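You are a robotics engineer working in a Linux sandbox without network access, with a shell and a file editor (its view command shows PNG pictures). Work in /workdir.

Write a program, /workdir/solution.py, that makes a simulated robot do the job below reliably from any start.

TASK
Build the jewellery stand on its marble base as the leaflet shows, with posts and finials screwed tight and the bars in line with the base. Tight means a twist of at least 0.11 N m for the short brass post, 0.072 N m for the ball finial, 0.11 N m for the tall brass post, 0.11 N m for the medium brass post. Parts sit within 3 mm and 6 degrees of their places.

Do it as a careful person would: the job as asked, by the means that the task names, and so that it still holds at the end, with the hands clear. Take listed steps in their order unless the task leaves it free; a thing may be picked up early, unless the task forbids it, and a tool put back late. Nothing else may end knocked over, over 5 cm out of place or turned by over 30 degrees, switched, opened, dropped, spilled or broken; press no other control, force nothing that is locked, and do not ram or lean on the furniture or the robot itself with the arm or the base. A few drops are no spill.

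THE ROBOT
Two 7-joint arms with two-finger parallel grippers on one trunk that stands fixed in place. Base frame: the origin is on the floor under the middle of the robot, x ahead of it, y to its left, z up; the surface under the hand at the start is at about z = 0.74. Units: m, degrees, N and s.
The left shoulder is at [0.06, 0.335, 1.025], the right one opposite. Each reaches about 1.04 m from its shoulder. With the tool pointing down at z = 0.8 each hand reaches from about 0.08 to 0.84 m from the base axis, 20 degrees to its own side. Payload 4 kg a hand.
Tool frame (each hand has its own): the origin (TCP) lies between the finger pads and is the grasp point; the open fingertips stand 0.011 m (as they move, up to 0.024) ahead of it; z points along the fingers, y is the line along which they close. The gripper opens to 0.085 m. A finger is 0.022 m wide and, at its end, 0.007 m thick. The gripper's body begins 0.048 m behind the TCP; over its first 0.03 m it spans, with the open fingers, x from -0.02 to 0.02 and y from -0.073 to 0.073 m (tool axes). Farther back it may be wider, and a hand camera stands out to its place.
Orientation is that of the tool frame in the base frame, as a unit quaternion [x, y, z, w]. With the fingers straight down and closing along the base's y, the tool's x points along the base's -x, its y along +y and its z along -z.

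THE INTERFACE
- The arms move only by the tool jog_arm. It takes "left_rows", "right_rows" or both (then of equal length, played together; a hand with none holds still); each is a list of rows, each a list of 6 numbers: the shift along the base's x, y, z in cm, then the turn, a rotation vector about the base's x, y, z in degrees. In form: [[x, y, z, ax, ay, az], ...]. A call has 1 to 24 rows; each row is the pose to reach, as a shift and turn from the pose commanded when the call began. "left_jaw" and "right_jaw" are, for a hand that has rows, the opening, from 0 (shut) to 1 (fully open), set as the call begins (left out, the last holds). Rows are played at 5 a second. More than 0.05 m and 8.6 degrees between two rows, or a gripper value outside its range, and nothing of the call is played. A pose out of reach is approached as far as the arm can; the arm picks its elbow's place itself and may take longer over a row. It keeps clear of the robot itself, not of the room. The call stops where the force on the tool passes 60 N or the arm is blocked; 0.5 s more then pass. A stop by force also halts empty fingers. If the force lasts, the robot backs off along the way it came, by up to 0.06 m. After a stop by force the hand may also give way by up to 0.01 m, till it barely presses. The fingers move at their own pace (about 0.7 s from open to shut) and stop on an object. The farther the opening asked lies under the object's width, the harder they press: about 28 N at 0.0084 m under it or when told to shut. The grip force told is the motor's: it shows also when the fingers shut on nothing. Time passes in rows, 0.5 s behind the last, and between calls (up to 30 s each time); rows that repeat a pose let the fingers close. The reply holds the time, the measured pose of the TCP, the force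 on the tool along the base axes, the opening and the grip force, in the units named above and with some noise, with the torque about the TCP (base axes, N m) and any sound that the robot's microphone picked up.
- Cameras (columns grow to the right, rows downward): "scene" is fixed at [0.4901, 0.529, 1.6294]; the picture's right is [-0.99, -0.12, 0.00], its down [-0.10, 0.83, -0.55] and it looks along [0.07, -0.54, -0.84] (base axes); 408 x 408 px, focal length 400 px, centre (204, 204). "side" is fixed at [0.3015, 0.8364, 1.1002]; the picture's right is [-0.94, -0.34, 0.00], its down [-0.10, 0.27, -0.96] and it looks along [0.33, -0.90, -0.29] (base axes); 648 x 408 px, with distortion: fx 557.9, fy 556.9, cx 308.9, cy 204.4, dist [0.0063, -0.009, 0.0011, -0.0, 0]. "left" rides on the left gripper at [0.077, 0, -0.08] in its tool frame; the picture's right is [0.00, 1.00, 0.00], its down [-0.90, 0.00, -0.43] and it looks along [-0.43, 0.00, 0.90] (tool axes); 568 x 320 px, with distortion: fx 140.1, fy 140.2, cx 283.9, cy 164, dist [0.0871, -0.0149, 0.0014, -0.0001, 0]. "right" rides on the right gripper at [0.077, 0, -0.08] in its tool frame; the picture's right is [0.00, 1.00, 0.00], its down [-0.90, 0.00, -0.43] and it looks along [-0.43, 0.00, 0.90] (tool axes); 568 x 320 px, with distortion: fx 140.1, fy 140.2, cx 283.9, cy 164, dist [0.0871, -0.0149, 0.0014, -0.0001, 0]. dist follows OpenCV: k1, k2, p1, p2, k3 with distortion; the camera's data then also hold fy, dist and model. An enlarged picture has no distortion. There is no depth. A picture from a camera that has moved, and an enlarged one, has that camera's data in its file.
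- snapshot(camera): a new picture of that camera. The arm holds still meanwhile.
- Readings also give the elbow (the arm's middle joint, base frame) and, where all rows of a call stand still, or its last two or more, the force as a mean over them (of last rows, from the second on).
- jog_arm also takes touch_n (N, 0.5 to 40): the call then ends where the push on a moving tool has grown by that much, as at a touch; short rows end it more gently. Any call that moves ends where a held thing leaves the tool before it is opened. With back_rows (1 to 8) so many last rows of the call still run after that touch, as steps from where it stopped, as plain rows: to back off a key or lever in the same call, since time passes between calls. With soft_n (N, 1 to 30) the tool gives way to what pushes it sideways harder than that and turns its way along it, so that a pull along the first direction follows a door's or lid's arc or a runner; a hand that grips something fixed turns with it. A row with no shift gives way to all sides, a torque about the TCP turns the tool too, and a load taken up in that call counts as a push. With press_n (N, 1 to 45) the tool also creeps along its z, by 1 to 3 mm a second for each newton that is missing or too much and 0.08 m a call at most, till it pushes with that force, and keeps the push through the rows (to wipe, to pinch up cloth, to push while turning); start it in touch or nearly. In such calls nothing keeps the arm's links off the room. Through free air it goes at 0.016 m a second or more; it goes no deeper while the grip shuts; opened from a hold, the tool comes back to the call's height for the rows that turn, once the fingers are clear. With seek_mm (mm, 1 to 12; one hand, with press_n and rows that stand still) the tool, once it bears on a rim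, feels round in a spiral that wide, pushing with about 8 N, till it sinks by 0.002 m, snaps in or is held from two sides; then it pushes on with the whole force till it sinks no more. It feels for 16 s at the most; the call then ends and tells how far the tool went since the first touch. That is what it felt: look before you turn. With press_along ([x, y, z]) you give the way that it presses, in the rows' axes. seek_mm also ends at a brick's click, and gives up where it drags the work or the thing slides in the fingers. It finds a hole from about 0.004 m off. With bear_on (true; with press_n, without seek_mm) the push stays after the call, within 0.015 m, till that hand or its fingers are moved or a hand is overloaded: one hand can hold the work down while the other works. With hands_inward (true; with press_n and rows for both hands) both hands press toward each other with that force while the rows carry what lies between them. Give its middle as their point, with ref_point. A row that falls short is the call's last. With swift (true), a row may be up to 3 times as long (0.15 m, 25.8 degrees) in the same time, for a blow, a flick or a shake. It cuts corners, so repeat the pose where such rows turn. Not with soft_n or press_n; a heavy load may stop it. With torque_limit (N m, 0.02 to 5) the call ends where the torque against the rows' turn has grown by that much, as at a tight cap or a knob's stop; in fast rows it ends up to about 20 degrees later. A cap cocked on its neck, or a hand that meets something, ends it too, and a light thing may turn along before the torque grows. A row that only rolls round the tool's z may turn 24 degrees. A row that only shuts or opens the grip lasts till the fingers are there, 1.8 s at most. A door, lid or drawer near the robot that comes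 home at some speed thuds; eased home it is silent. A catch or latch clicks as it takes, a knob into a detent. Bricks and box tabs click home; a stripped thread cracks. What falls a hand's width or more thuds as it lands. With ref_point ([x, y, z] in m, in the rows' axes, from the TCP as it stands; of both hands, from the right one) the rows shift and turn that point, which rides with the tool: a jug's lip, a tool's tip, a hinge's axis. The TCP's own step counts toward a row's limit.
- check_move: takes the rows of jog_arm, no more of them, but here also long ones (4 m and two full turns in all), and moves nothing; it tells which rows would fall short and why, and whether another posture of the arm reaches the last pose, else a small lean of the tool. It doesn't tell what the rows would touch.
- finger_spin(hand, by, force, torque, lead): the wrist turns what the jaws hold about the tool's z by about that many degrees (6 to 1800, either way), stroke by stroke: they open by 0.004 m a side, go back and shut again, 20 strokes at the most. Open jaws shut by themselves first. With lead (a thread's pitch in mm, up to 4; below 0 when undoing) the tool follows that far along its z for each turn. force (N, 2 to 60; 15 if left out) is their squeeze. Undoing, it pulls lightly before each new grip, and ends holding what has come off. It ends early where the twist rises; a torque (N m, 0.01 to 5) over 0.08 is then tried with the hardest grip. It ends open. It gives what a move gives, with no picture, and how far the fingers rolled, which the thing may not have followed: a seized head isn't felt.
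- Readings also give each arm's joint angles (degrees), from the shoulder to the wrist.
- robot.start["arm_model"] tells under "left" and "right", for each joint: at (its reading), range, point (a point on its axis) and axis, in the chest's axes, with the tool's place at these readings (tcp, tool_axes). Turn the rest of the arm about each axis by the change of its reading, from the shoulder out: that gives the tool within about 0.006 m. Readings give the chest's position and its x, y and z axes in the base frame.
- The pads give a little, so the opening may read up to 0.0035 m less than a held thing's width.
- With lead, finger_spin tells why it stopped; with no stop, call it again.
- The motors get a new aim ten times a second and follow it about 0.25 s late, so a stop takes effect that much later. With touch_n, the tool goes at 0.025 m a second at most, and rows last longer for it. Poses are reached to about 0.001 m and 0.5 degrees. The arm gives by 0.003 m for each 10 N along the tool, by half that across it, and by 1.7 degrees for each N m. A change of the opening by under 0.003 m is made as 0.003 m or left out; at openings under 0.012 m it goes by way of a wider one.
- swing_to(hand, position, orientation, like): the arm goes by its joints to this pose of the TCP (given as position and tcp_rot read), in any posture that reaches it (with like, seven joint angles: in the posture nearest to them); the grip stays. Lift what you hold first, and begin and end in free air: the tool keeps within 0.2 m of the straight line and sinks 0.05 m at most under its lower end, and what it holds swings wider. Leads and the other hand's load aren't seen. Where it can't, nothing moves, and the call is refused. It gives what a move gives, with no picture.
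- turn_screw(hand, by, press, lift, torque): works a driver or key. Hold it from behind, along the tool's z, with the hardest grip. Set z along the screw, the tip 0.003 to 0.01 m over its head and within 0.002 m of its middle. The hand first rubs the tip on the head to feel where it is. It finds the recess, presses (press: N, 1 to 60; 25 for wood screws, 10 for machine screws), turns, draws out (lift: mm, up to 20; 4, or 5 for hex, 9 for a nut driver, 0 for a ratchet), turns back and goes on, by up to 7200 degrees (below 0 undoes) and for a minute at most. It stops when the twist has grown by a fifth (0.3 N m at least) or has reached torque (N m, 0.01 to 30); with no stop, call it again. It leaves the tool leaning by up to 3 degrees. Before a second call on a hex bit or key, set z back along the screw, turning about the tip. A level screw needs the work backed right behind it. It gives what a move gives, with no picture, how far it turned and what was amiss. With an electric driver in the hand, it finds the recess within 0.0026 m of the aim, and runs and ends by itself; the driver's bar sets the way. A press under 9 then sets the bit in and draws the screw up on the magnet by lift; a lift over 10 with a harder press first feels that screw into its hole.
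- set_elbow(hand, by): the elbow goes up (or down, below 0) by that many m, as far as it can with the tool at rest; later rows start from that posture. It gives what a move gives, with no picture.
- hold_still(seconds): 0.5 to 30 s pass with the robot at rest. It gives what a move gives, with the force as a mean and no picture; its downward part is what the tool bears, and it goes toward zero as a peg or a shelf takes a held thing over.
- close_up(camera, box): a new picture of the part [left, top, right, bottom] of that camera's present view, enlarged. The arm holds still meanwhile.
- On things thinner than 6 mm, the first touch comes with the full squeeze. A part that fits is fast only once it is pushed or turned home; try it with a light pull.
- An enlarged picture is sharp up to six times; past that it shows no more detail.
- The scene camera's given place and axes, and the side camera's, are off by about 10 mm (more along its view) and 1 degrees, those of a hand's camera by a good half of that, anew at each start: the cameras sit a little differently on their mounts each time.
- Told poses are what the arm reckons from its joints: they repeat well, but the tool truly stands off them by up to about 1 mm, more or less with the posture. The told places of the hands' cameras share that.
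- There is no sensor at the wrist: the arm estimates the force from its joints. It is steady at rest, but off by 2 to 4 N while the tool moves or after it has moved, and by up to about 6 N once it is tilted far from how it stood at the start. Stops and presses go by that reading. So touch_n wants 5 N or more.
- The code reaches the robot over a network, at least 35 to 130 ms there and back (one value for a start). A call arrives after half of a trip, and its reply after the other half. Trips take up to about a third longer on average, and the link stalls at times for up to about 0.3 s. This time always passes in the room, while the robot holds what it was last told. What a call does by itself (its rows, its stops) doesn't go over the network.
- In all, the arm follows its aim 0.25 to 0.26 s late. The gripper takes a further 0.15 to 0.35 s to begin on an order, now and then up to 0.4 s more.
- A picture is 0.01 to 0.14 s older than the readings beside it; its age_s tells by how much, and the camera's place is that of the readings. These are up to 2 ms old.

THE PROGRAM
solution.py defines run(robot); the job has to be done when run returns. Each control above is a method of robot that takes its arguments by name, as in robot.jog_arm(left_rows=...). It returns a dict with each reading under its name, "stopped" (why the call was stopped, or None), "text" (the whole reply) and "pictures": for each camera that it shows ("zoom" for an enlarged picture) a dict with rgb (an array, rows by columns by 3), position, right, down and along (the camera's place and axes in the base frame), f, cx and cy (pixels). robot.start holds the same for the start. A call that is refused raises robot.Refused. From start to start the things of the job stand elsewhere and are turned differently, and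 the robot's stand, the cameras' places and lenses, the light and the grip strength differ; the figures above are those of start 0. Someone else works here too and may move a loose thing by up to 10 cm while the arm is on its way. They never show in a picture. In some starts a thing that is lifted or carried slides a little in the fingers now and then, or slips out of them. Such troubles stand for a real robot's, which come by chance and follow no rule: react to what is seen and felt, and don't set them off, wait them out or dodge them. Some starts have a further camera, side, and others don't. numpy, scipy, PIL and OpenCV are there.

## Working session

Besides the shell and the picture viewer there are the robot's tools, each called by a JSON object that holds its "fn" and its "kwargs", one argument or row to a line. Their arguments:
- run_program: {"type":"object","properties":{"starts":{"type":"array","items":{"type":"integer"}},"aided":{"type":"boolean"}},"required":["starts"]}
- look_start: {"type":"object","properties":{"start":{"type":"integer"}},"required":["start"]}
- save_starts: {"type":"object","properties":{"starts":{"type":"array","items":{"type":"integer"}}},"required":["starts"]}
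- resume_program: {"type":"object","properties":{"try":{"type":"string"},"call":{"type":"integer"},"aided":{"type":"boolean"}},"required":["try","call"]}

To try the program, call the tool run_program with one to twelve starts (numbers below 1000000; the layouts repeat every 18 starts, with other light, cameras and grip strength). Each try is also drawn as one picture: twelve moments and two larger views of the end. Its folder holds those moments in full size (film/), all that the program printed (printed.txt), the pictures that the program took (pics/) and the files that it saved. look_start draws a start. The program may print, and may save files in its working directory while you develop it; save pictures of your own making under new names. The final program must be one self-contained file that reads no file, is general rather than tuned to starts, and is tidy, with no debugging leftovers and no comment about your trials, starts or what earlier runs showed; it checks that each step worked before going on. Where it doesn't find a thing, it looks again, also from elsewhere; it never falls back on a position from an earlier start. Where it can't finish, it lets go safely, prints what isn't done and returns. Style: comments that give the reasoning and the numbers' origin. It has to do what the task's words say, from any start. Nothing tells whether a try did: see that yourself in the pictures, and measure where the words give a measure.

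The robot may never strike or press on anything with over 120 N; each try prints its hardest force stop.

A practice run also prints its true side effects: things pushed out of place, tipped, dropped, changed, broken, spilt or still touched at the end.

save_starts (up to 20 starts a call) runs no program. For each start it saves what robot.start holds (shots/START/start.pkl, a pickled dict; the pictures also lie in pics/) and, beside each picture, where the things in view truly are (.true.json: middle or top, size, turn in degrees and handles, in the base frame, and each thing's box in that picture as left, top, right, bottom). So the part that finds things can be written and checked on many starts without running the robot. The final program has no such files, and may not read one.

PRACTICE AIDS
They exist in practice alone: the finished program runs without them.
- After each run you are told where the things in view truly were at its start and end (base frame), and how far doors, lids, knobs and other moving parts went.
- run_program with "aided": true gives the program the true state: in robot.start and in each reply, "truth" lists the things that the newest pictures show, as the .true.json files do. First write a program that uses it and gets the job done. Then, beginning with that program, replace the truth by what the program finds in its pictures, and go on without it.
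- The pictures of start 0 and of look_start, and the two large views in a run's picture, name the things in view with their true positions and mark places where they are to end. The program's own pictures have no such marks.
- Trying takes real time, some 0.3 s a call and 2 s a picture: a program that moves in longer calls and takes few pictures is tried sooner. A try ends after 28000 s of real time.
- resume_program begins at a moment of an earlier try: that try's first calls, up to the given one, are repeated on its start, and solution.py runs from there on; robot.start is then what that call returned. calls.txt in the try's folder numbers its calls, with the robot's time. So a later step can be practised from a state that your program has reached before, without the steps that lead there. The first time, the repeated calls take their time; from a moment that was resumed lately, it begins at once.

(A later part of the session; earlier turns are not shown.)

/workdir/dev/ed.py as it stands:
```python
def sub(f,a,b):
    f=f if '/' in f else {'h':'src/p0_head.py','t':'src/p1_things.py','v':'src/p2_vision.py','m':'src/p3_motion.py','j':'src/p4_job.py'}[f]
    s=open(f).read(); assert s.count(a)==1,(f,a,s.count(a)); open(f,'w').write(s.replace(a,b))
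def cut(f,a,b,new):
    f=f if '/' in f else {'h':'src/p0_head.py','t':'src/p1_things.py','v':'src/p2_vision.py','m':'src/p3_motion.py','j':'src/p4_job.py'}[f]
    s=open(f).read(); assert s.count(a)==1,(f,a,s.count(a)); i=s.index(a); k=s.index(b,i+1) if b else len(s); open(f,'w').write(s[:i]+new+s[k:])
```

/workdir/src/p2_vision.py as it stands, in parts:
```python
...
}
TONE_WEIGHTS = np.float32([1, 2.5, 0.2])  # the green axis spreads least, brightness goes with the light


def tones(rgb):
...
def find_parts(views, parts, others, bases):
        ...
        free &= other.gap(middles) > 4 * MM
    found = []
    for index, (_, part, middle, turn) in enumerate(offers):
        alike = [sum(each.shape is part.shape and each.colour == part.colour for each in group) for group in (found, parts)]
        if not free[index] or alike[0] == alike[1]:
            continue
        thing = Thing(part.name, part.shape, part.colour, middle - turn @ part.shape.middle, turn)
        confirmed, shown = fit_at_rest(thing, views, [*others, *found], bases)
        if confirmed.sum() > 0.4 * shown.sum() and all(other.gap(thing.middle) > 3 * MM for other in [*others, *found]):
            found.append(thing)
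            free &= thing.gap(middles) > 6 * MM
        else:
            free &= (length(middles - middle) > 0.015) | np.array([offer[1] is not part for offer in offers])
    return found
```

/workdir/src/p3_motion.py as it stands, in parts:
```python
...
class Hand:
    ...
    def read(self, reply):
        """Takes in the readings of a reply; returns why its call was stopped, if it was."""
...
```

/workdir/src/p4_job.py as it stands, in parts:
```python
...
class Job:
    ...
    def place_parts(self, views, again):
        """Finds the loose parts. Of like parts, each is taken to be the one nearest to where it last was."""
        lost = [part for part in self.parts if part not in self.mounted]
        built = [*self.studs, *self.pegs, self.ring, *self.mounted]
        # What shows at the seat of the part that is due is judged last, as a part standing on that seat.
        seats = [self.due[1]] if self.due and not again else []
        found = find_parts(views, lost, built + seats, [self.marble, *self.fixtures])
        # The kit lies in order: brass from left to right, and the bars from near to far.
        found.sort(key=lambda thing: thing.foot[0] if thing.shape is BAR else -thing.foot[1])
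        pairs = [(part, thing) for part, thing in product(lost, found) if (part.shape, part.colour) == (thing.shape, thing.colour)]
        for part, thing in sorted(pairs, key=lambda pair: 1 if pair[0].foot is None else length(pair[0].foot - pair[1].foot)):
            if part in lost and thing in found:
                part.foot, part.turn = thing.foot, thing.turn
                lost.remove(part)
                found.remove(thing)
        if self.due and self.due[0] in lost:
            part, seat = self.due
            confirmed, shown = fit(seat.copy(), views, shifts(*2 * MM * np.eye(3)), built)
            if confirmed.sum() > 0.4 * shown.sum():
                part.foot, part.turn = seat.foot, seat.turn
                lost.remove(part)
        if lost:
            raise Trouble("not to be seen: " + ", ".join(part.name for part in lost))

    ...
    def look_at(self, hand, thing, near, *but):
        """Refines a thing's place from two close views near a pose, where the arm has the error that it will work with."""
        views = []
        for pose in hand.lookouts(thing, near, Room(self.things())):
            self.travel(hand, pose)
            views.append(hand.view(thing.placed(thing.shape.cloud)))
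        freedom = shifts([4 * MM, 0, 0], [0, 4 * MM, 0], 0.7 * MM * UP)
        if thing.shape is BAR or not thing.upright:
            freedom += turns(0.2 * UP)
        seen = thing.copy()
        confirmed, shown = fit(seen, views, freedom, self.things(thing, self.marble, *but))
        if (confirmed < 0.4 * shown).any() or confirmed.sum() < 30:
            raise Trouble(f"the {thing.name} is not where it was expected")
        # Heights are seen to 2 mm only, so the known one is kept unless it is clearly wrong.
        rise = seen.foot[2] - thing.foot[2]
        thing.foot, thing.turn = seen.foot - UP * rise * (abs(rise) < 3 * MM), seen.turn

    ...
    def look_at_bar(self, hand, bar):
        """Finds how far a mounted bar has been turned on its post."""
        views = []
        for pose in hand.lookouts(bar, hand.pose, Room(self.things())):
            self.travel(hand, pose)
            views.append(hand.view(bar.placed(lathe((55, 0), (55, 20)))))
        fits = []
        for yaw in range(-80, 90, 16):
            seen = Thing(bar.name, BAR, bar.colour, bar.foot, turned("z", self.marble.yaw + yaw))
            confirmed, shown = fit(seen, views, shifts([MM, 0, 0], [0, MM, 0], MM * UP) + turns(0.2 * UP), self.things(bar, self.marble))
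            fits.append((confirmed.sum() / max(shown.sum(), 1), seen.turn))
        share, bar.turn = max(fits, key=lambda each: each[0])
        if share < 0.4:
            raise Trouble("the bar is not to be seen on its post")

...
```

```bash
cd /workdir && grep -n "0\.4" src/p2_vision.py src/p4_job.py; python - <<'E'
exec(open('dev/ed.py').read())
sub('v','if confirmed.sum() > 0.4 * shown.sum() and','if confirmed.sum() > CONFIRMED * shown.sum() and')
sub('v',"TONE_WEIGHTS = np.float32([1, 2.5, 0.2])  # the green axis spreads least, brightness goes with the light\n","TONE_WEIGHTS = np.float32([1, 2.5, 0.2])  # the green axis spreads least, brightness goes with the light\nCONFIRMED = 0.5  # a thing is there if edges show along this share of its outline\n")
sub('j','if confirmed.sum() > 0.4 * shown.sum():','if confirmed.sum() > CONFIRMED * shown.sum():')
sub('j','if (confirmed < 0.4 * shown).any() or confirmed.sum() < 30:','if (confirmed < CONFIRMED * shown).any() or confirmed.sum() < 30:')
sub('j','if share < 0.4:','if share < CONFIRMED:')
E
python dev/mk.py; timeout 500 python dev/k1.py '[0]' 2>&1 | tail -20
```

```text
src/p2_vision.py:125:        images.append(with_seen(view, [(np.abs(redder) < 0.25) & (greener < -0.07) & (brighter > -0.4)]))
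src/p2_vision.py:126:    points = grid((0.6, 0, MARBLE_TOP), (0.3, 0.45), 2 * MM)
src/p2_vision.py:212:    for step, reach in ((0.8 * MM, 30), (0.4 * MM, 8)):
src/p2_vision.py:261:    inside = np.clip(((profile - beyond) * toward).sum(-1) / contrast / np.minimum(0.8 * contrast, 0.45), 0, 1)
src/p2_vision.py:397:        if confirmed.sum() > 0.4 * shown.sum() and all(other.gap(thing.middle) > 3 * MM for other in [*others, *found]):
src/p4_job.py:122:        rows = [(0.63, 12, 0.72), (0.5, 20, 0.62)] + [(0.42, 0, 0.46)] * again  # the hand's x and tilt, and the x looked at
src/p4_job.py:125:            sides = np.array([0.45, 0.27, 0.09]) + 0.05 * again * np.array([2, 1, -1])
src/p4_job.py:186:            if confirmed.sum() > 0.4 * shown.sum():
src/p4_job.py:216:        if (confirmed < 0.4 * shown).any() or confirmed.sum() < 30:
src/p4_job.py:527:        if share < 0.4:
0 ([], array([0., 0., 0.]))
   col:l0 col:l0 col:l0 sho:l-6 [l290] med:l6 [r290] tal:l0 [l290] bar:r6 bar:r0 bar:r0 fin:l0 [l120] [l120] fin:l6 [l295] [l295] fin:l0 [l295] [l295] pin:r12 tea:r12 cre:r0 pot:r0 lid:r0
   sim 1277 calls 717 pics 180 cpu 28
```

{"fn": "run_program", "kwargs": {
  "starts": [36,22,20,31],
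  "aided": true
}}

```text
start 36: the program ran to its end; ended at 1558 s after 1003 calls; force stops 0; side effects: none; picture: runs/023_start36/film.png
truly, at the start (base frame, m): brass collar middle [0.537, 0.35, 0.75], turned -90.0 degrees; walnut bar middle [0.508, -0.27, 0.761], turned -90.0 degrees; brass collar middle [0.537, 0.29, 0.75], turned -90.0 degrees; walnut bar middle [0.555, -0.27, 0.761], turned -90.0 degrees; brass collar middle [0.537, 0.23, 0.75], turned -90.0 degrees; walnut bar middle [0.602, -0.27, 0.761], turned -90.0 degrees; ring cone middle [0.654, -0.33, 0.773], turned -90.0 degrees; ring cone middle [0.654, -0.21, 0.773], turned -90.0 degrees; ring cone middle [0.67, -0.28, 0.773], turned -68.0 degrees; trinket pot middle [0.725, -0.315, 0.758], turned -90.0 degrees; trinket pot lid middle [0.725, -0.225, 0.758], turned -90.0 degrees; short brass post middle [0.702, 0.29, 0.785], turned -90.0 degrees; ball finial middle [0.617, 0.35, 0.757], turned -90.0 degrees; tall brass post middle [0.702, 0.23, 0.82], turned -90.0 degrees; ball finial middle [0.617, 0.29, 0.757], turned -90.0 degrees; medium brass post middle [0.702, 0.35, 0.803], turned -90.0 degrees
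truly, at the end (base frame, m): brass collar middle [0.612, 0.118, 0.765], turned -90.0 degrees; walnut bar middle [0.613, 0.117, 0.84], turned -91.0 degrees; brass collar middle [0.612, 0.009, 0.765], turned -91.0 degrees; walnut bar middle [0.612, 0.01, 0.91], turned -90.0 degrees; brass collar middle [0.613, -0.096, 0.765], turned -90.0 degrees; walnut bar middle [0.612, -0.096, 0.875], turned -91.0 degrees; ring cone middle [0.534, 0.116, 0.788], turned -166.0 degrees; ring cone middle [0.534, 0.067, 0.788], turned -120.0 degrees; ring cone middle [0.534, 0.022, 0.788], turned -68.0 degrees; trinket pot middle [0.535, -0.07, 0.773], turned -75.0 degrees; trinket pot lid middle [0.535, -0.07, 0.793], turned -90.0 degrees; short brass post middle [0.612, 0.117, 0.81], turned -118.0 degrees; ball finial middle [0.612, 0.117, 0.856], turned -111.0 degrees; tall brass post middle [0.612, 0.01, 0.845], turned -118.0 degrees; ball finial middle [0.612, 0.01, 0.926], turned -116.0 degrees; medium brass post middle [0.612, -0.097, 0.828], turned -124.0 degrees
[1114] the finial is not where it was expected; looking again
[1558] The stand is built.

start 22: the program ran to its end; ended at 1801 s after 1098 calls; force stops 0; side effects: none; picture: runs/023_start22/film.png
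truly, at the start (base frame, m): brass collar middle [0.57, 0.3, 0.75], turned -90.0 degrees; walnut bar middle [0.558, -0.32, 0.761], turned -90.0 degrees; brass collar middle [0.57, 0.24, 0.75], turned -90.0 degrees; walnut bar middle [0.605, -0.32, 0.761], turned -90.0 degrees; brass collar middle [0.57, 0.18, 0.75], turned -90.0 degrees; walnut bar middle [0.652, -0.32, 0.761], turned -90.0 degrees; ring cone middle [0.704, -0.38, 0.773], turned -90.0 degrees; ring cone middle [0.704, -0.26, 0.773], turned -90.0 degrees; ring cone middle [0.704, -0.32, 0.773], turned -90.0 degrees; trinket pot middle [0.775, -0.365, 0.758], turned -90.0 degrees; trinket pot lid middle [0.775, -0.275, 0.758], turned -90.0 degrees; short brass post middle [0.735, 0.24, 0.785], turned -90.0 degrees; ball finial middle [0.65, 0.3, 0.757], turned -90.0 degrees; tall brass post middle [0.735, 0.18, 0.82], turned -90.0 degrees; ball finial middle [0.65, 0.24, 0.757], turned -90.0 degrees; medium brass post middle [0.735, 0.3, 0.803], turned -90.0 degrees
truly, at the end (base frame, m): brass collar middle [0.662, 0.066, 0.765], turned -90.0 degrees; walnut bar middle [0.662, 0.067, 0.84], turned -90.0 degrees; brass collar middle [0.662, -0.04, 0.765], turned -91.0 degrees; walnut bar middle [0.661, -0.04, 0.91], turned -88.0 degrees; brass collar middle [0.66, -0.148, 0.765], turned -45.0 degrees; walnut bar middle [0.66, -0.148, 0.875], turned -90.0 degrees; ring cone middle [0.583, 0.066, 0.788], turned -170.0 degrees; ring cone middle [0.583, 0.018, 0.788], turned -135.0 degrees; ring cone middle [0.584, -0.028, 0.788], turned -90.0 degrees; trinket pot middle [0.583, -0.12, 0.773], turned -90.0 degrees; trinket pot lid middle [0.584, -0.119, 0.793], turned -75.0 degrees; short brass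 post middle [0.662, 0.067, 0.81], turned -115.0 degrees; ball finial middle [0.662, 0.067, 0.856], turned -112.0 degrees; tall brass post middle [0.661, -0.04, 0.845], turned -105.0 degrees; ball finial middle [0.661, -0.04, 0.926], turned -107.0 degrees; medium brass post middle [0.66, -0.147, 0.828], turned -112.0 degrees
[194] the collar slipped out of the fingers; looking again
[701] the bar does not sit on the short post; looking again
[852] the post's end is not where it was expected; looking again
[1800] The stand is built.

start 20: the program ran to its end; ended at 1633 s after 1025 calls; force stops 0; side effects: none; picture: runs/023_start20/film.png
truly, at the start (base frame, m): brass collar middle [0.538, 0.346, 0.75], turned -91.0 degrees; walnut bar middle [0.508, -0.27, 0.761], turned -90.0 degrees; brass collar middle [0.537, 0.286, 0.75], turned -91.0 degrees; walnut bar middle [0.555, -0.27, 0.761], turned -90.0 degrees; brass collar middle [0.536, 0.226, 0.75], turned -91.0 degrees; walnut bar middle [0.602, -0.27, 0.761], turned -90.0 degrees; ring cone middle [0.654, -0.33, 0.773], turned -90.0 degrees; ring cone middle [0.654, -0.21, 0.773], turned -90.0 degrees; ring cone middle [0.749, -0.095, 0.749], turned -34.0 degrees; trinket pot middle [0.725, -0.315, 0.758], turned -90.0 degrees; trinket pot lid middle [0.725, -0.225, 0.758], turned -90.0 degrees; short brass post middle [0.702, 0.283, 0.785], turned -91.0 degrees; ball finial middle [0.618, 0.345, 0.757], turned -91.0 degrees; tall brass post middle [0.701, 0.223, 0.82], turned -91.0 degrees; ball finial middle [0.617, 0.285, 0.757], turned -91.0 degrees; medium brass post middle [0.703, 0.343, 0.803], turned -91.0 degrees
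truly, at the end (base frame, m): brass collar middle [0.613, 0.118, 0.765], turned -90.0 degrees; walnut bar middle [0.612, 0.117, 0.84], turned -90.0 degrees; brass collar middle [0.613, 0.011, 0.765], turned -120.0 degrees; walnut bar middle [0.612, 0.01, 0.91], turned -90.0 degrees; brass collar middle [0.613, -0.097, 0.765], turned -98.0 degrees; walnut bar middle [0.613, -0.097, 0.875], turned -90.0 degrees; ring cone middle [0.534, 0.116, 0.788], turned -165.0 degrees; ring cone middle [0.534, 0.068, 0.788], turned -120.0 degrees; ring cone middle [0.535, 0.02, 0.788], turned 56.0 degrees; trinket pot middle [0.535, -0.07, 0.773], turned -76.0 degrees; trinket pot lid middle [0.536, -0.071, 0.793], turned -90.0 degrees; short brass post middle [0.612, 0.117, 0.81], turned -119.0 degrees; ball finial middle [0.612, 0.117, 0.856], turned -115.0 degrees; tall brass post middle [0.613, 0.01, 0.845], turned -116.0 degrees; ball finial middle [0.613, 0.01, 0.926], turned -113.0 degrees; medium brass post middle [0.613, -0.097, 0.828], turned -122.0 degrees
[1188] the finial is not where it was expected; looking again
[1633] The stand is built.

start 31: the program ran to its end; ended at 1621 s after 1005 calls; force stops 0; side effects: none; picture: runs/023_start31/film.png
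truly, at the start (base frame, m): brass collar middle [0.586, 0.352, 0.75], turned -92.0 degrees; walnut bar middle [0.558, -0.27, 0.761], turned -90.0 degrees; brass collar middle [0.584, 0.292, 0.75], turned -92.0 degrees; walnut bar middle [0.605, -0.27, 0.761], turned -90.0 degrees; brass collar middle [0.582, 0.232, 0.75], turned -92.0 degrees; walnut bar middle [0.652, -0.27, 0.761], turned -90.0 degrees; ring cone middle [0.704, -0.33, 0.773], turned -90.0 degrees; ring cone middle [0.704, -0.21, 0.773], turned -90.0 degrees; ring cone middle [0.704, -0.27, 0.773], turned -90.0 degrees; trinket pot middle [0.787, -0.289, 0.758], turned 93.0 degrees; trinket pot lid middle [0.762, -0.217, 0.758], turned 101.0 degrees; short brass post middle [0.749, 0.287, 0.785], turned -92.0 degrees; ball finial middle [0.666, 0.35, 0.757], turned -92.0 degrees; tall brass post middle [0.747, 0.227, 0.82], turned -92.0 degrees; ball finial middle [0.664, 0.29, 0.757], turned -92.0 degrees; medium brass post middle [0.751, 0.347, 0.803], turned -92.0 degrees
truly, at the end (base frame, m): brass collar middle [0.661, 0.118, 0.765], turned -90.0 degrees; walnut bar middle [0.661, 0.117, 0.84], turned -90.0 degrees; brass collar middle [0.662, 0.011, 0.765], turned -122.0 degrees; walnut bar middle [0.663, 0.011, 0.91], turned -90.0 degrees; brass collar middle [0.662, -0.097, 0.765], turned -91.0 degrees; walnut bar middle [0.662, -0.096, 0.875], turned -90.0 degrees; ring cone middle [0.584, 0.115, 0.788], turned -31.0 degrees; ring cone middle [0.584, 0.068, 0.788], turned -120.0 degrees; ring cone middle [0.584, 0.022, 0.788], turned -90.0 degrees; trinket pot middle [0.585, -0.07, 0.773], turned 94.0 degrees; trinket pot lid middle [0.584, -0.069, 0.793], turned 160.0 degrees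; short brass post middle [0.662, 0.118, 0.81], turned -110.0 degrees; ball finial middle [0.662, 0.118, 0.856], turned -113.0 degrees; tall brass post middle [0.662, 0.011, 0.845], turned -114.0 degrees; ball finial middle [0.662, 0.011, 0.926], turned -115.0 degrees; medium brass post middle [0.662, -0.096, 0.828], turned -109.0 degrees
[1537] the lid is not where it was expected; looking again
[1621] The stand is built.
```

```bash
cd /workdir && cat runs/023_start36/log.txt | cut -c1-190
```

```text
[  59   80.1]   _marble pins z26 [0.86 0.89 0.96 0.98 0.98 0.95 0.91 0.89 0.94 0.97 0.89 0.96 0.93 0.96] [253 241 228 238 180 204 269 281 109 103 185 205 163 145] moved [3.3 0.4 0. ] 
[  59   80.1] SURVEY [0.5733 0.0102] 0.0 [('tray', [0.616, 0.29], 0), ('tray', [0.622, -0.27], 1), ('leaflet', [0.781, 0.146], -2)]
[  59   80.1]    finial err [  0.  -60.2  -0. ]
[  60  111.2] STEP 1 standing up the parts that lie
[  61  112.3] STEP 2 the left collar
[  66  119.1]   at collar z28 [0.94 0.91] [178 200] moved [-0.1 -0.  -0. ] err [-0.5 -0.3 -0. ]
[  71  123.3]   at_load collar z29 [0.94] [99] moved [-0.1 -0.1 -0.2] err [-0.4 -0.4 -0.2]
[  72  124.4] FETCHED collar left tilt 0 shift 0.0 yaw 270 270 w 0.0304
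[  76  127.7]   at stud z31 [1. 1.] [75 77] moved [-0.3 -0.  -0.3] 
[  78  128.5]   at_load collar z32 [1.] [97] moved [-0.1  0.2  0.2] err [-0.4 -0.3 -0.3]
[  80  131.6]     stopped in row 1 (left hand): TOUCH ([0.611, 0.1171, 0.7858], [2.1, 0.0, -1.2])
[  80  131.6] INSERTED True [-1.  -0.3  0. ]
[  90  139.7]   at collar z34 [0.96 0.96] [185 200] moved [ 0.1 -0.1  0.3] err [ 0.1 -0.5  0.3]
[  91  140.9] STEP 3 the middle collar
[  98  147.4]   at collar z36 [0.92 0.92] [182 200] moved [-0.3 -0.1 -0. ] err [-0.8 -0.2 -0. ]
[ 102  151.5]   at_load collar z37 [0.92] [105] moved [-0.2 -0.2 -1.2] err [-0.1 -0.1 -1.2]
[ 103  152.8] FETCHED collar left tilt 0 shift 0.0 yaw 225 225 w 0.0315
[ 108  158.2]   at stud z39 [1. 1.] [75 76] moved [-0.5 -0.4 -0.3] 
[ 110  159.2]   at_load collar z40 [1.] [103] moved [ 0.3  0.3 -0.6] err [ 0.3 -0.3 -0.8]
[ 112  162.2]     stopped in row 1 (left hand): TOUCH ([0.6121, 0.0087, 0.7851], [1.2, 0.3, 0.8])
[ 112  162.2] INSERTED True [ 0.6 -0.8 -0.3]
[ 120  169.6]   at collar z42 [0.94 0.94] [175 200] moved [ 0.6 -0.9 -0.3] err [ 0.3 -0.1 -0.3]
[ 121  170.7] STEP 4 the right collar
[ 128  176.4]   at collar z44 [0.93 0.9 ] [181 200] moved [-0.4 -0.3 -0.3] err [-0.8 -0.4 -0.3]
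[ 132  180.5]   at_load collar z45 [0.87] [99] moved [-0.1 -0.2 -0.7] err [ 0.4 -0.6 -0.7]
[ 133  181.6] FETCHED collar left tilt 0 shift 0.0 yaw 270 270 w 0.0304
[ 139  187.9]   at stud z47 [0.95 1.  ] [87 71] moved [-0.3  0.5 -0.5] 
[ 141  189.0]   at_load collar z48 [1.] [98] moved [-0.1  0.3  0.1] err [-0.2  0.   0.6]
[ 143  192.4] INSERTED True [ 1.   0.2 -0.1]
[ 154  202.1]   at collar z50 [0.96 0.96] [162 200] moved [0.2 0.1 0.3] err [-0.8 -0.7  0.3]
[ 155  203.3] STEP 5 the short post, tight
[ 163  213.6]   at short post z52 [0.9  0.85] [227 202] moved [-0.6 -0.4 -0.3] err [-0.6 -0.6  0.2]
[ 167  219.8]   at_load short post z53 [0.96] [124] moved [-0.6  0.3 -0.4] err [-0.6 -0.7 -0.9]
[ 168  220.8] FETCHED short post left tilt -6 shift 0.0 yaw 240 240 w 0.016
[ 175  229.1]   at collar z55 [0.99 0.92] [197 200] moved [-0.6  0.2 -0. ] err [-0.5 -0.3 -0. ]
[ 177  230.2]   at_load short post z56 [0.99] [106] moved [-0.2  0.  -0.5] err [-1.2 -1.3 -1.2]
[ 179  232.6]     stopped in row 1 (left hand): TOUCH ([0.6121, 0.1172, 0.8324], [0.6, -1.0, 0.3])
[ 181  235.5]     stopped in row 1 (left hand): TOUCH ([0.6122, 0.1171, 0.8323], [0.3, -2.0, -0.5])
[ 181  235.5]   holds True
[ 181  235.5] INSERTED True [-0.2 -0.9  3. ]
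[ 187  240.9]   at short post z58 [0.97 0.97] [150 123] moved [ 1.  -0.3 -0.2] err [0.5 0.3 0.3]
[ 187  240.9]   stroke left (np.int64(305), np.int64(15))
[ 192  246.3]   at short post z60 [0.99 0.96] [147 111] moved [-1.1 -0.4 -0.7] err [-0.6 -0.1 -0.2]
[ 215  311.2]     fingers rolled: 0.0 | strokes: 2 | stopped: the twist at the wrist rose to the torque asked for
[ 216  311.9]   tight True
[ 218  314.4] STEP 6 the medium post, tight
[ 223  319.6]   at medium post z62 [0.66 0.95] [217 190] moved [-0.   0.2 -0.5] err [ 0.  -0.  -0.5]
[ 227  324.6]   at_load medium post z63 [0.99] [114] moved [-0.2 -0.8 -0.3] err [-0.1 -0.9 -0.3]
[ 228  325.7] FETCHED medium post left tilt 6 shift 0.0 yaw 210 210 w 0.0155
[ 234  333.1]   at collar z65 [0.93 0.91] [162 162] moved [ 0.8  0.2 -0.1] err [ 0.  -0.5 -0.1]
[ 236  334.4]   at_load medium post z66 [0.97] [93] moved [-0.1 -0.5 -0.2] err [-0.5 -0.5 -0. ]
[ 238  336.8]     stopped in row 1 (left hand): TOUCH ([0.6118, -0.0968, 0.8672], [-1.4, 0.1, 1.0])
[ 240  339.3]   holds True
[ 240  339.3] INSERTED True [-0.5 -0.4  2.7]
[ 247  347.1]   at medium post z68 [0.88 0.92] [131  80] moved [-0.7  0.2 -0.5] err [ 0.3  0.7 -0.5]
[ 247  347.1]   stroke right (np.int64(350), np.int64(60))
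[ 253  359.4]   at medium post z70 [0.9  0.82] [160 142] moved [-0.3 -0.7 -0.2] err [ 0.   0.1 -0.2]
[ 276  424.7]     fingers rolled: 1.0 | strokes: 2 | stopped: the twist at the wrist rose to the torque asked for
[ 277  425.6]   tight True
[ 279  428.1] STEP 7 the tall post, tight
[ 286  439.6]   at tall post z72 [0.7  0.86] [227 176] moved [-0.2  0.6  0.1] err [-0.1  0.4  0.6]
[ 291  445.5]   at_load tall post z73 [0.94] [156] moved [-0.5 -0.3 -0.5] err [-0.6 -0.4  0. ]
[ 292  446.8] FETCHED tall post left tilt 0 shift 0.0 yaw 180 180 w 0.016
[ 297  451.4]   at collar z75 [0.91 0.9 ] [145 144] moved [-0.2 -0.2 -0. ] err [ 0.2 -0.3 -0. ]
[ 299  452.2]   at_load tall post z76 [0.98] [121] moved [-0.6  0.5 -0.3] err [-0.5 -0.5 -0.3]
[ 301  454.8]     stopped in row 1 (left hand): TOUCH ([0.6119, 0.0099, 0.9015], [-0.2, 0.8, 1.1])
[ 303  457.8]     stopped in row 1 (left hand): TOUCH ([0.6118, 0.0101, 0.9014], [0.7, 0.9, -1.3])
[ 303  457.8]   holds True
[ 303  457.8] INSERTED True [0.1 0.8 2.8]
[ 309  463.3]   at tall post z78 [0.86 0.97] [145 141] moved [ 0.3  1.7 -0.7] err [ 0.5  0.4 -0.2]
[ 309  463.3]   stroke left (np.int64(295), np.int64(5))
[ 314  470.2]   at tall post z80 [0.99 0.94] [ 96 135] moved [-1.3 -1.1 -0.5] err [-0.8 -0.7 -0. ]
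[ 338  537.0]     fingers rolled: 0.0 | strokes: 2 | stopped: the twist at the wrist rose to the torque asked for
[ 339  537.7]   tight True
[ 341  540.2] STEP 8 the left bar
[ 347  550.3]   at bar z82 [0.98 0.99] [200 195] moved [ 0.1  0.6 -1.1] err [ 0.7  0.5 -1.1] yaw -90.0
[ 351  554.3]   at_load bar z83 [1.] [101] moved [-0.3 -0.5 -0.9] err [ 0.5  0.  -0.9] yaw -90.0
[ 352  555.4] FETCHED bar right tilt 6 shift 0.0 yaw 270 270.02063616551607 w 0.0181
[ 358  563.9]   at short post z85 [0.96 0.92] [106 117] moved [ 1.1  0.4 -0.7] err [ 0.5  0.3 -0.2]
[ 360  564.8]   at_load bar z86 [0.99] [100] moved [-0.2 -0.9 -2.3] err [-0.3  0.  -1.8] yaw -90.0
[ 362  568.3]     stopped in row 1 (right hand): TOUCH ([0.6127, 0.1153, 0.858], [-1.6, 1.1, 2.1])
[ 362  568.3] INSERTED True [ 0.2 -0.3  0.1]
[ 368  573.6]   at bar z88 [0.96 0.89] [200 196] moved [ 0.8 -0.9 -0.2] err [ 0.3 -0.6 -0.2] yaw -90.0
[ 369  574.8] STEP 9 the middle bar
[ 376  584.1]   at bar z90 [0.99 1.  ] [200 195] moved [-0.2 -0.2 -0.6] err [ 0.6 -0.1 -0.6] yaw -90.0
[ 380  588.1]   at_load bar z91 [1.] [100] moved [ 0.   0.2 -0.3] err [-0.1  0.  -0.3] yaw -90.0
[ 381  589.4] FETCHED bar right tilt 0 shift 0.0 yaw 270 270.02063616551607 w 0.0181
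[ 386  595.1]   at tall post z93 [0.99 0.92] [100 158] moved [ 1.2  1.2 -0.3] err [0.4 0.5 0.2]
[ 388  596.0]   at_load bar z94 [0.91] [98] moved [ 0.3  0.1 -0.3] err [0.3 0.2 0.2] yaw -90.0
[ 390  599.0] INSERTED True [ 0.4 -0.9  0.1]
[ 397  604.4]   at bar z96 [0.95 0.97] [196 195] moved [ 1.2 -1.1 -0.3] err [ 1.6  0.4 -0.3] yaw -90.0
[ 398  605.6] STEP 10 the right bar
[ 404  613.0]   at bar z98 [1.   0.99] [200 195] moved [-0.7 -0.3 -0.6] err [ 0.  -0.2 -0.6] yaw -90.0
[ 409  617.9]   at_load bar z99 [1.] [99] moved [ 0.1  0.1 -0.9] err [ 0.8 -0.1 -0.9] yaw -90.0
[ 410  619.1] FETCHED bar right tilt 0 shift 0.0 yaw 270 270.02063616551607 w 0.0181
[ 416  624.1]   at medium post z101 [0.97 0.95] [151 153] moved [ 0.  -0.2 -0.6] err [ 0.1 -0.1 -0.6]
[ 420  627.0]   at_load bar z102 [0.95] [99] moved [ 0.  -0.5 -1.6] err [ 0.1 -0.5 -2.2] yaw -90.0
[ 422  629.8] INSERTED True [ 0.4  0.6 -0.2]
[ 428  636.0]   at bar z104 [0.99 0.98] [183 166] moved [ 0.5  0.8 -0.4] err [ 0.5 -0.4 -0.4] yaw -90.0
[ 429  637.4] STEP 11 the left finial, tight and with its bar in line
[ 435  647.6]   at finial z106 [0.99 0.98] [209 166] moved [-0.3 -0.  -0.1] err [-0.5 -0.3 -0.1]
[ 439  651.4]   at_load finial z107 [0.95] [133] moved [-0.  -0.1 -0.3] err [-0.2 -0.5 -0.3]
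[ 440  652.5] FETCHED finial left tilt 0 shift 0.0 yaw 255 255 w 0.0208
[ 445  657.3]   at post's end z109 [0.86 0.76] [56 54] moved [-0.7 -0.2 -0. ] 
[ 447  658.3]   at_load finial z110 [0.96] [103] moved [ 0.   0.1 -0.8] err [-0.1 -0.  -0.6]
[ 451  662.8]   holds True
[ 451  662.8] INSERTED True [0.  0.2 6. ]
[ 457  667.3]   at finial z112 [0.92 0.98] [160 133] moved [ 0.1 -0.6 -0.6] err [-0.  -0.6 -0.6]
[ 457  667.3]   stroke left (np.int64(155), np.int64(30))
[ 464  673.2]   at finial z114 [0.94 1.  ] [160 130] moved [ 0.2  0.6 -0.5] err [ 0.2  0.  -0.5]
[ 557  824.5]     fingers rolled: 0.0 | strokes: 2 | stopped: the twist at the wrist rose to the torque asked for
[ 558  825.2]   tight True
[ 563  829.1]   skew -17.1 err [1.3 0.4 0. ] yaw -107.0
[ 570  842.1]   stroke left (np.int64(155), np.int64(30))
[ 576  849.1]   at finial z118 [0.99 1.  ] [149 124] moved [-0.3 -0.1 -0.1] err [-0.1 -0.  -0.1]
[ 579  864.6]     fingers rolled: 2.0 | strokes: 2 | stopped: the twist at the wrist rose to the torque asked for
[ 580  865.4]   tight True
[ 585  869.3]   skew -1.1 err [ 1.3 -0.6  0. ] yaw -91.0
[ 586  870.6] STEP 12 the right finial, tight and with its bar in line
[ 592  876.6]   at finial z122 [0.96 0.98] [194 168] moved [-0.1 -0.3  0. ] err [ -0.  -60.5   0. ]
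[ 596  880.6]   at_load finial z123 [0.97] [136] moved [-0.   0.4 -0.4] err [ -0.  -60.1  -0.4]
[ 597  881.7] FETCHED finial left tilt 6 shift 0.0 yaw 120 150 w 0.0212
[ 603  888.5]   at post's end z125 [0.78 0.78] [55 51] moved [ 0.  -0.1  0. ] 
[ 605  889.4]   at_load finial z126 [0.88] [73] moved [-0.3 -0.1 -0.8] err [  -0.1 -213.9   55.8]
[ 607  891.6]     stopped in row 1 (left hand): TOUCH ([0.6105, -0.096, 0.9164], [-0.9, -1.4, -0.9])
[ 609  894.6]     stopped in row 1 (left hand): TOUCH ([0.6114, -0.0953, 0.9164], [-0.6, -1.5, -2.7])
[ 609  894.6]   holds True
[ 609  894.6] INSERTED True [-0.2  0.3  5.8]
[ 615  899.1]   at finial z128 [1.   0.92] [144 119] moved [ 0.1  0.  -0.4] err [   0.2 -214.2   40.6]
[ 615  899.1]   stroke left (np.int64(290), np.int64(-5))
[ 625  912.1]   at finial z130 [0.99 0.95] [145 138] moved [-0.3  0.6 -0.2] err [  -0.1 -213.6   40.8]
[ 668 1039.0]     fingers rolled: 0.0 | strokes: 2 | stopped: the twist at the wrist rose to the torque asked for
[ 669 1039.7]   tight True
[ 674 1044.3]   skew -23.6 err [ 0.5 -0.4  0. ] yaw -113.0
[ 681 1055.9]   stroke left (np.int64(290), np.int64(-5))
[ 686 1060.7]   at finial z134 [0.66 0.89] [119 129] moved [ 0.  -0.2 -0.2] err [  -0.1 -213.8   34.8]
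[ 689 1076.4]     fingers rolled: 0.0 | strokes: 2 | stopped: the twist at the wrist rose to the torque asked for
[ 690 1077.2]   tight True
[ 695 1082.2]   skew -0.7 err [ 0.5 -0.4  0. ] yaw -91.0
[ 696 1083.7] STEP 13 the middle finial, tight and with its bar in line
[ 703 1092.0]   at finial z138 [1.   0.96] [207 165] moved [-0.4 -0.7 -0.2] err [-0.7 -0.9 -0.2]
[ 707 1096.7]   at_load finial z139 [0.92] [133] moved [-0.  -0.1 -0.6] err [-0.2 -1.1 -0.6]
[ 708 1097.7] FETCHED finial left tilt 0 shift 0.0 yaw 285 285 w 0.0208
[ 713 1102.7]   at post's end z141 [0.82 0.76] [56 54] moved [-0.8  0.3  0.2] 
[ 715 1103.8]   at_load finial z142 [0.86] [88] moved [-0.3  0.1 -0.7] err [0.3 0.1 0.3]
[ 717 1106.0]     stopped in row 1 (left hand): TOUCH ([0.6121, 0.0096, 0.9526], [1.2, -0.3, -0.7])
[ 719 1108.5]   holds True
[ 719 1108.5] INSERTED True [ 0.2 -0.8  6.8]
[ 726 1114.3]   at finial z144 [0.99 0.33] [159  82] moved [ 1.5 -1.2 -1.5] err [ 1.1 -0.4 -1.5]
[ 726 1114.3] PRINT the finial is not where it was expected; looking again
[ 753 1141.0] SURVEY [0.5733 0.0102] 0.0 [('tray', [0.616, 0.288], 1), ('tray', [0.622, -0.27], 1), ('leaflet', [0.781, 0.145], -2)]
[ 753 1141.0]    finial err [ 0.4  0.5 -6. ]
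[ 758 1177.9]   at finial z158 [0.74 1.  ] [113 130] moved [-1.4 -1.5  2.2] err [-1.  -1.  -3.8]
[ 758 1177.9]   stroke left (np.int64(295), np.int64(0))
[ 763 1184.8]   at finial z160 [0.98 0.97] [ 98 131] moved [ 0.6 -0.9  1.5] err [-0.4 -1.9 -4.5]
[ 806 1303.2]     fingers rolled: 0.0 | strokes: 2 | stopped: the twist at the wrist rose to the torque asked for
[ 807 1304.0]   tight True
[ 812 1308.2]   skew -17.9 err [ 1.6 -0.6  0. ] yaw -108.0
[ 819 1324.0]   stroke left (np.int64(295), np.int64(0))
[ 828 1335.8]   at finial z164 [1.   0.99] [ 63 124] moved [0.2 2.  0. ] err [-0.2  0.2  0. ]
[ 832 1351.9]     fingers rolled: 2.0 | strokes: 2 | stopped: the twist at the wrist rose to the torque asked for
[ 833 1352.7]   tight True
[ 838 1357.2]   skew -0.4 err [ 1.6 -0.6  0. ] yaw -90.0
[ 839 1358.7] STEP 14 the pink cone
[ 845 1371.4]   at pink cone z168 [1.   0.95] [190 176] moved [ 0.2 -0.5 -0.3] err [ 1.2  0.2 -0.3]
[ 849 1376.7]   at_load pink cone z169 [0.95] [133] moved [ 0.5 -0.2 -1.1] err [ 0.9 -0.1 -1.1]
[ 850 1377.9] FETCHED pink cone right tilt 12 shift 0.0 yaw 255 180 w 0.026
[ 858 1386.3]   at peg z171 [0.97 1.  ] [60 65] moved [ 0.7 -0.2 -0.1] 
[ 860 1388.0]   at_load pink cone z172 [0.98] [132] moved [-0.2 -0.1 -1.3] err [ 0.2  0.1 -1.1]
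[ 862 1391.7]     stopped in row 1 (right hand): TOUCH ([0.5333, 0.1157, 0.7882], [0.2, 0.9, 3.6])
[ 862 1391.7] INSERTED True [0.4 0.3 0. ]
[ 868 1398.1]   at pink cone z174 [0.87 0.89] [193 176] moved [ 0.3  0.3 -0.5] err [ 1.2 -0.3 -0.5]
[ 869 1399.3] STEP 15 the teal cone
[ 877 1410.9]   at teal cone z176 [0.99 1.  ] [190 174] moved [ 0.3  0.1 -0.5] err [ 0.8  0.4 -0.5]
[ 881 1416.2]   at_load teal cone z177 [0.96] [133] moved [ 0.1 -0.5 -1.6] err [ 0.  -0.1 -1.6]
[ 882 1417.4] FETCHED teal cone right tilt 12 shift 0.0 yaw 255 225 w 0.026
[ 891 1427.8]   at peg z179 [0.98 0.98] [53 65] moved [ 0.6 -0.  -0.1] 
[ 894 1429.5]   at_load teal cone z180 [0.96] [133] moved [-0.2 -0.4 -1.6] err [ 0.7  0.4 -1.5]
[ 896 1432.1] INSERTED True [ 0.2 -0.2  0.2]
[ 903 1439.6]   at teal cone z182 [0.91 0.98] [191 174] moved [-0.3 -0.6 -1. ] err [ 0.5  0.5 -1. ]
[ 904 1440.8] STEP 16 the cream cone
[ 912 1454.4]   at cream cone z184 [1.   0.85] [200 200] moved [-0.3  0.1 -0.7] err [ 0.3  0.4 -0.7]
[ 916 1459.8]   at_load cream cone z185 [0.94] [125] moved [ 0.9 -0.2 -1. ] err [ 0.2 -0.9 -1. ]
[ 917 1461.0] FETCHED cream cone right tilt 0 shift 0.0 yaw 315 315 w 0.026
[ 924 1469.5]   at peg z187 [1. 1.] [64 72] moved [-0.   0.6 -0.2] 
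[ 926 1470.3]   at_load cream cone z188 [0.91] [126] moved [ 1.1 -0.1 -1.3] err [ 0.9 -0.5 -1.5] tilt 1
[ 928 1473.4]     stopped in row 1 (right hand): TOUCH ([0.5341, 0.0218, 0.7866], [0.8, -0.3, 3.5])
[ 928 1473.4] INSERTED True [ 0.   0.3 -0. ]
[ 934 1479.0]   at cream cone z190 [0.94 0.95] [200 171] moved [ 0.1  0.2 -1. ] err [ 0.3 -0.3 -1. ]
[ 935 1480.2] STEP 17 the pot
[ 942 1490.9]   at pot z192 [1. 1.] [191 166] moved [-0.4 -0.7 -1.6] err [ 0.5 -0.  -1.6]
[ 946 1495.0]   at_load pot z193 [0.97] [77] moved [ 0.7 -0.4 -0.2] err [ 1.1 -0.5 -0.2]
[ 947 1496.3] FETCHED pot right tilt 0 shift 0.0 yaw 315 330 w 0.0477
[ 955 1506.2]   at ring z195 [0.93 0.58] [200 155] moved [ 1.   0.2 -1.5] err [  1.3 -92.1 -26. ]
[ 957 1507.3]   at_load pot z196 [0.92] [144] moved [ 1.4 -0.7 -2.1] err [ 2.  -0.5 -1.9]
[ 959 1509.8]     stopped in row 1 (right hand): TOUCH ([0.5353, -0.0703, 0.7913], [0.6, -0.1, 2.3])
[ 959 1509.8] INSERTED True [-0.6  0.1 -0.4]
[ 965 1514.2]   at pot z198 [0.66 0.76] [200 200] moved [ 0.8  0.4 -1.6] err [ 2.1  0.2 -1.6]
[ 966 1515.4] STEP 18 the lid
[ 976 1529.5]   at lid z200 [0.86 0.86] [200 177] moved [-0.7 -0.6 -0.5] err [-0.   0.  -0.5]
[ 980 1533.2]   at_load lid z201 [0.87] [124] moved [ 0.4  0.2 -0.2] err [ 0.5  0.5 -0.2]
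[ 981 1534.3] FETCHED lid right tilt 0 shift 0.0 yaw 330 330 w 0.0141
[ 988 1541.3]   at pot z203 [0.81 0.67] [150 200] moved [-0.6 -0.4 -1. ] err [ 1.6 -0.2 -1. ]
[ 990 1542.4]   at_load lid z204 [1.] [52] moved [ 0.5 -0.3 -0.5] err [ 0.9  0.1 -0.9]
[ 992 1545.0]     stopped in row 1 (right hand): TOUCH ([0.5358, -0.0699, 0.8166], [1.2, 0.0, 2.9])
[ 992 1545.0] INSERTED True [-0.1  0.3 -0.3]
[1002 1553.3]   at lid z206 [1. 1.] [86 62] moved [ 0.2  0.3 -0.6] err [ 0.8  0.1 -0.6]
[1003 1558.0] PRINT The stand is built.
[1003 1558.0] cpu 152
```

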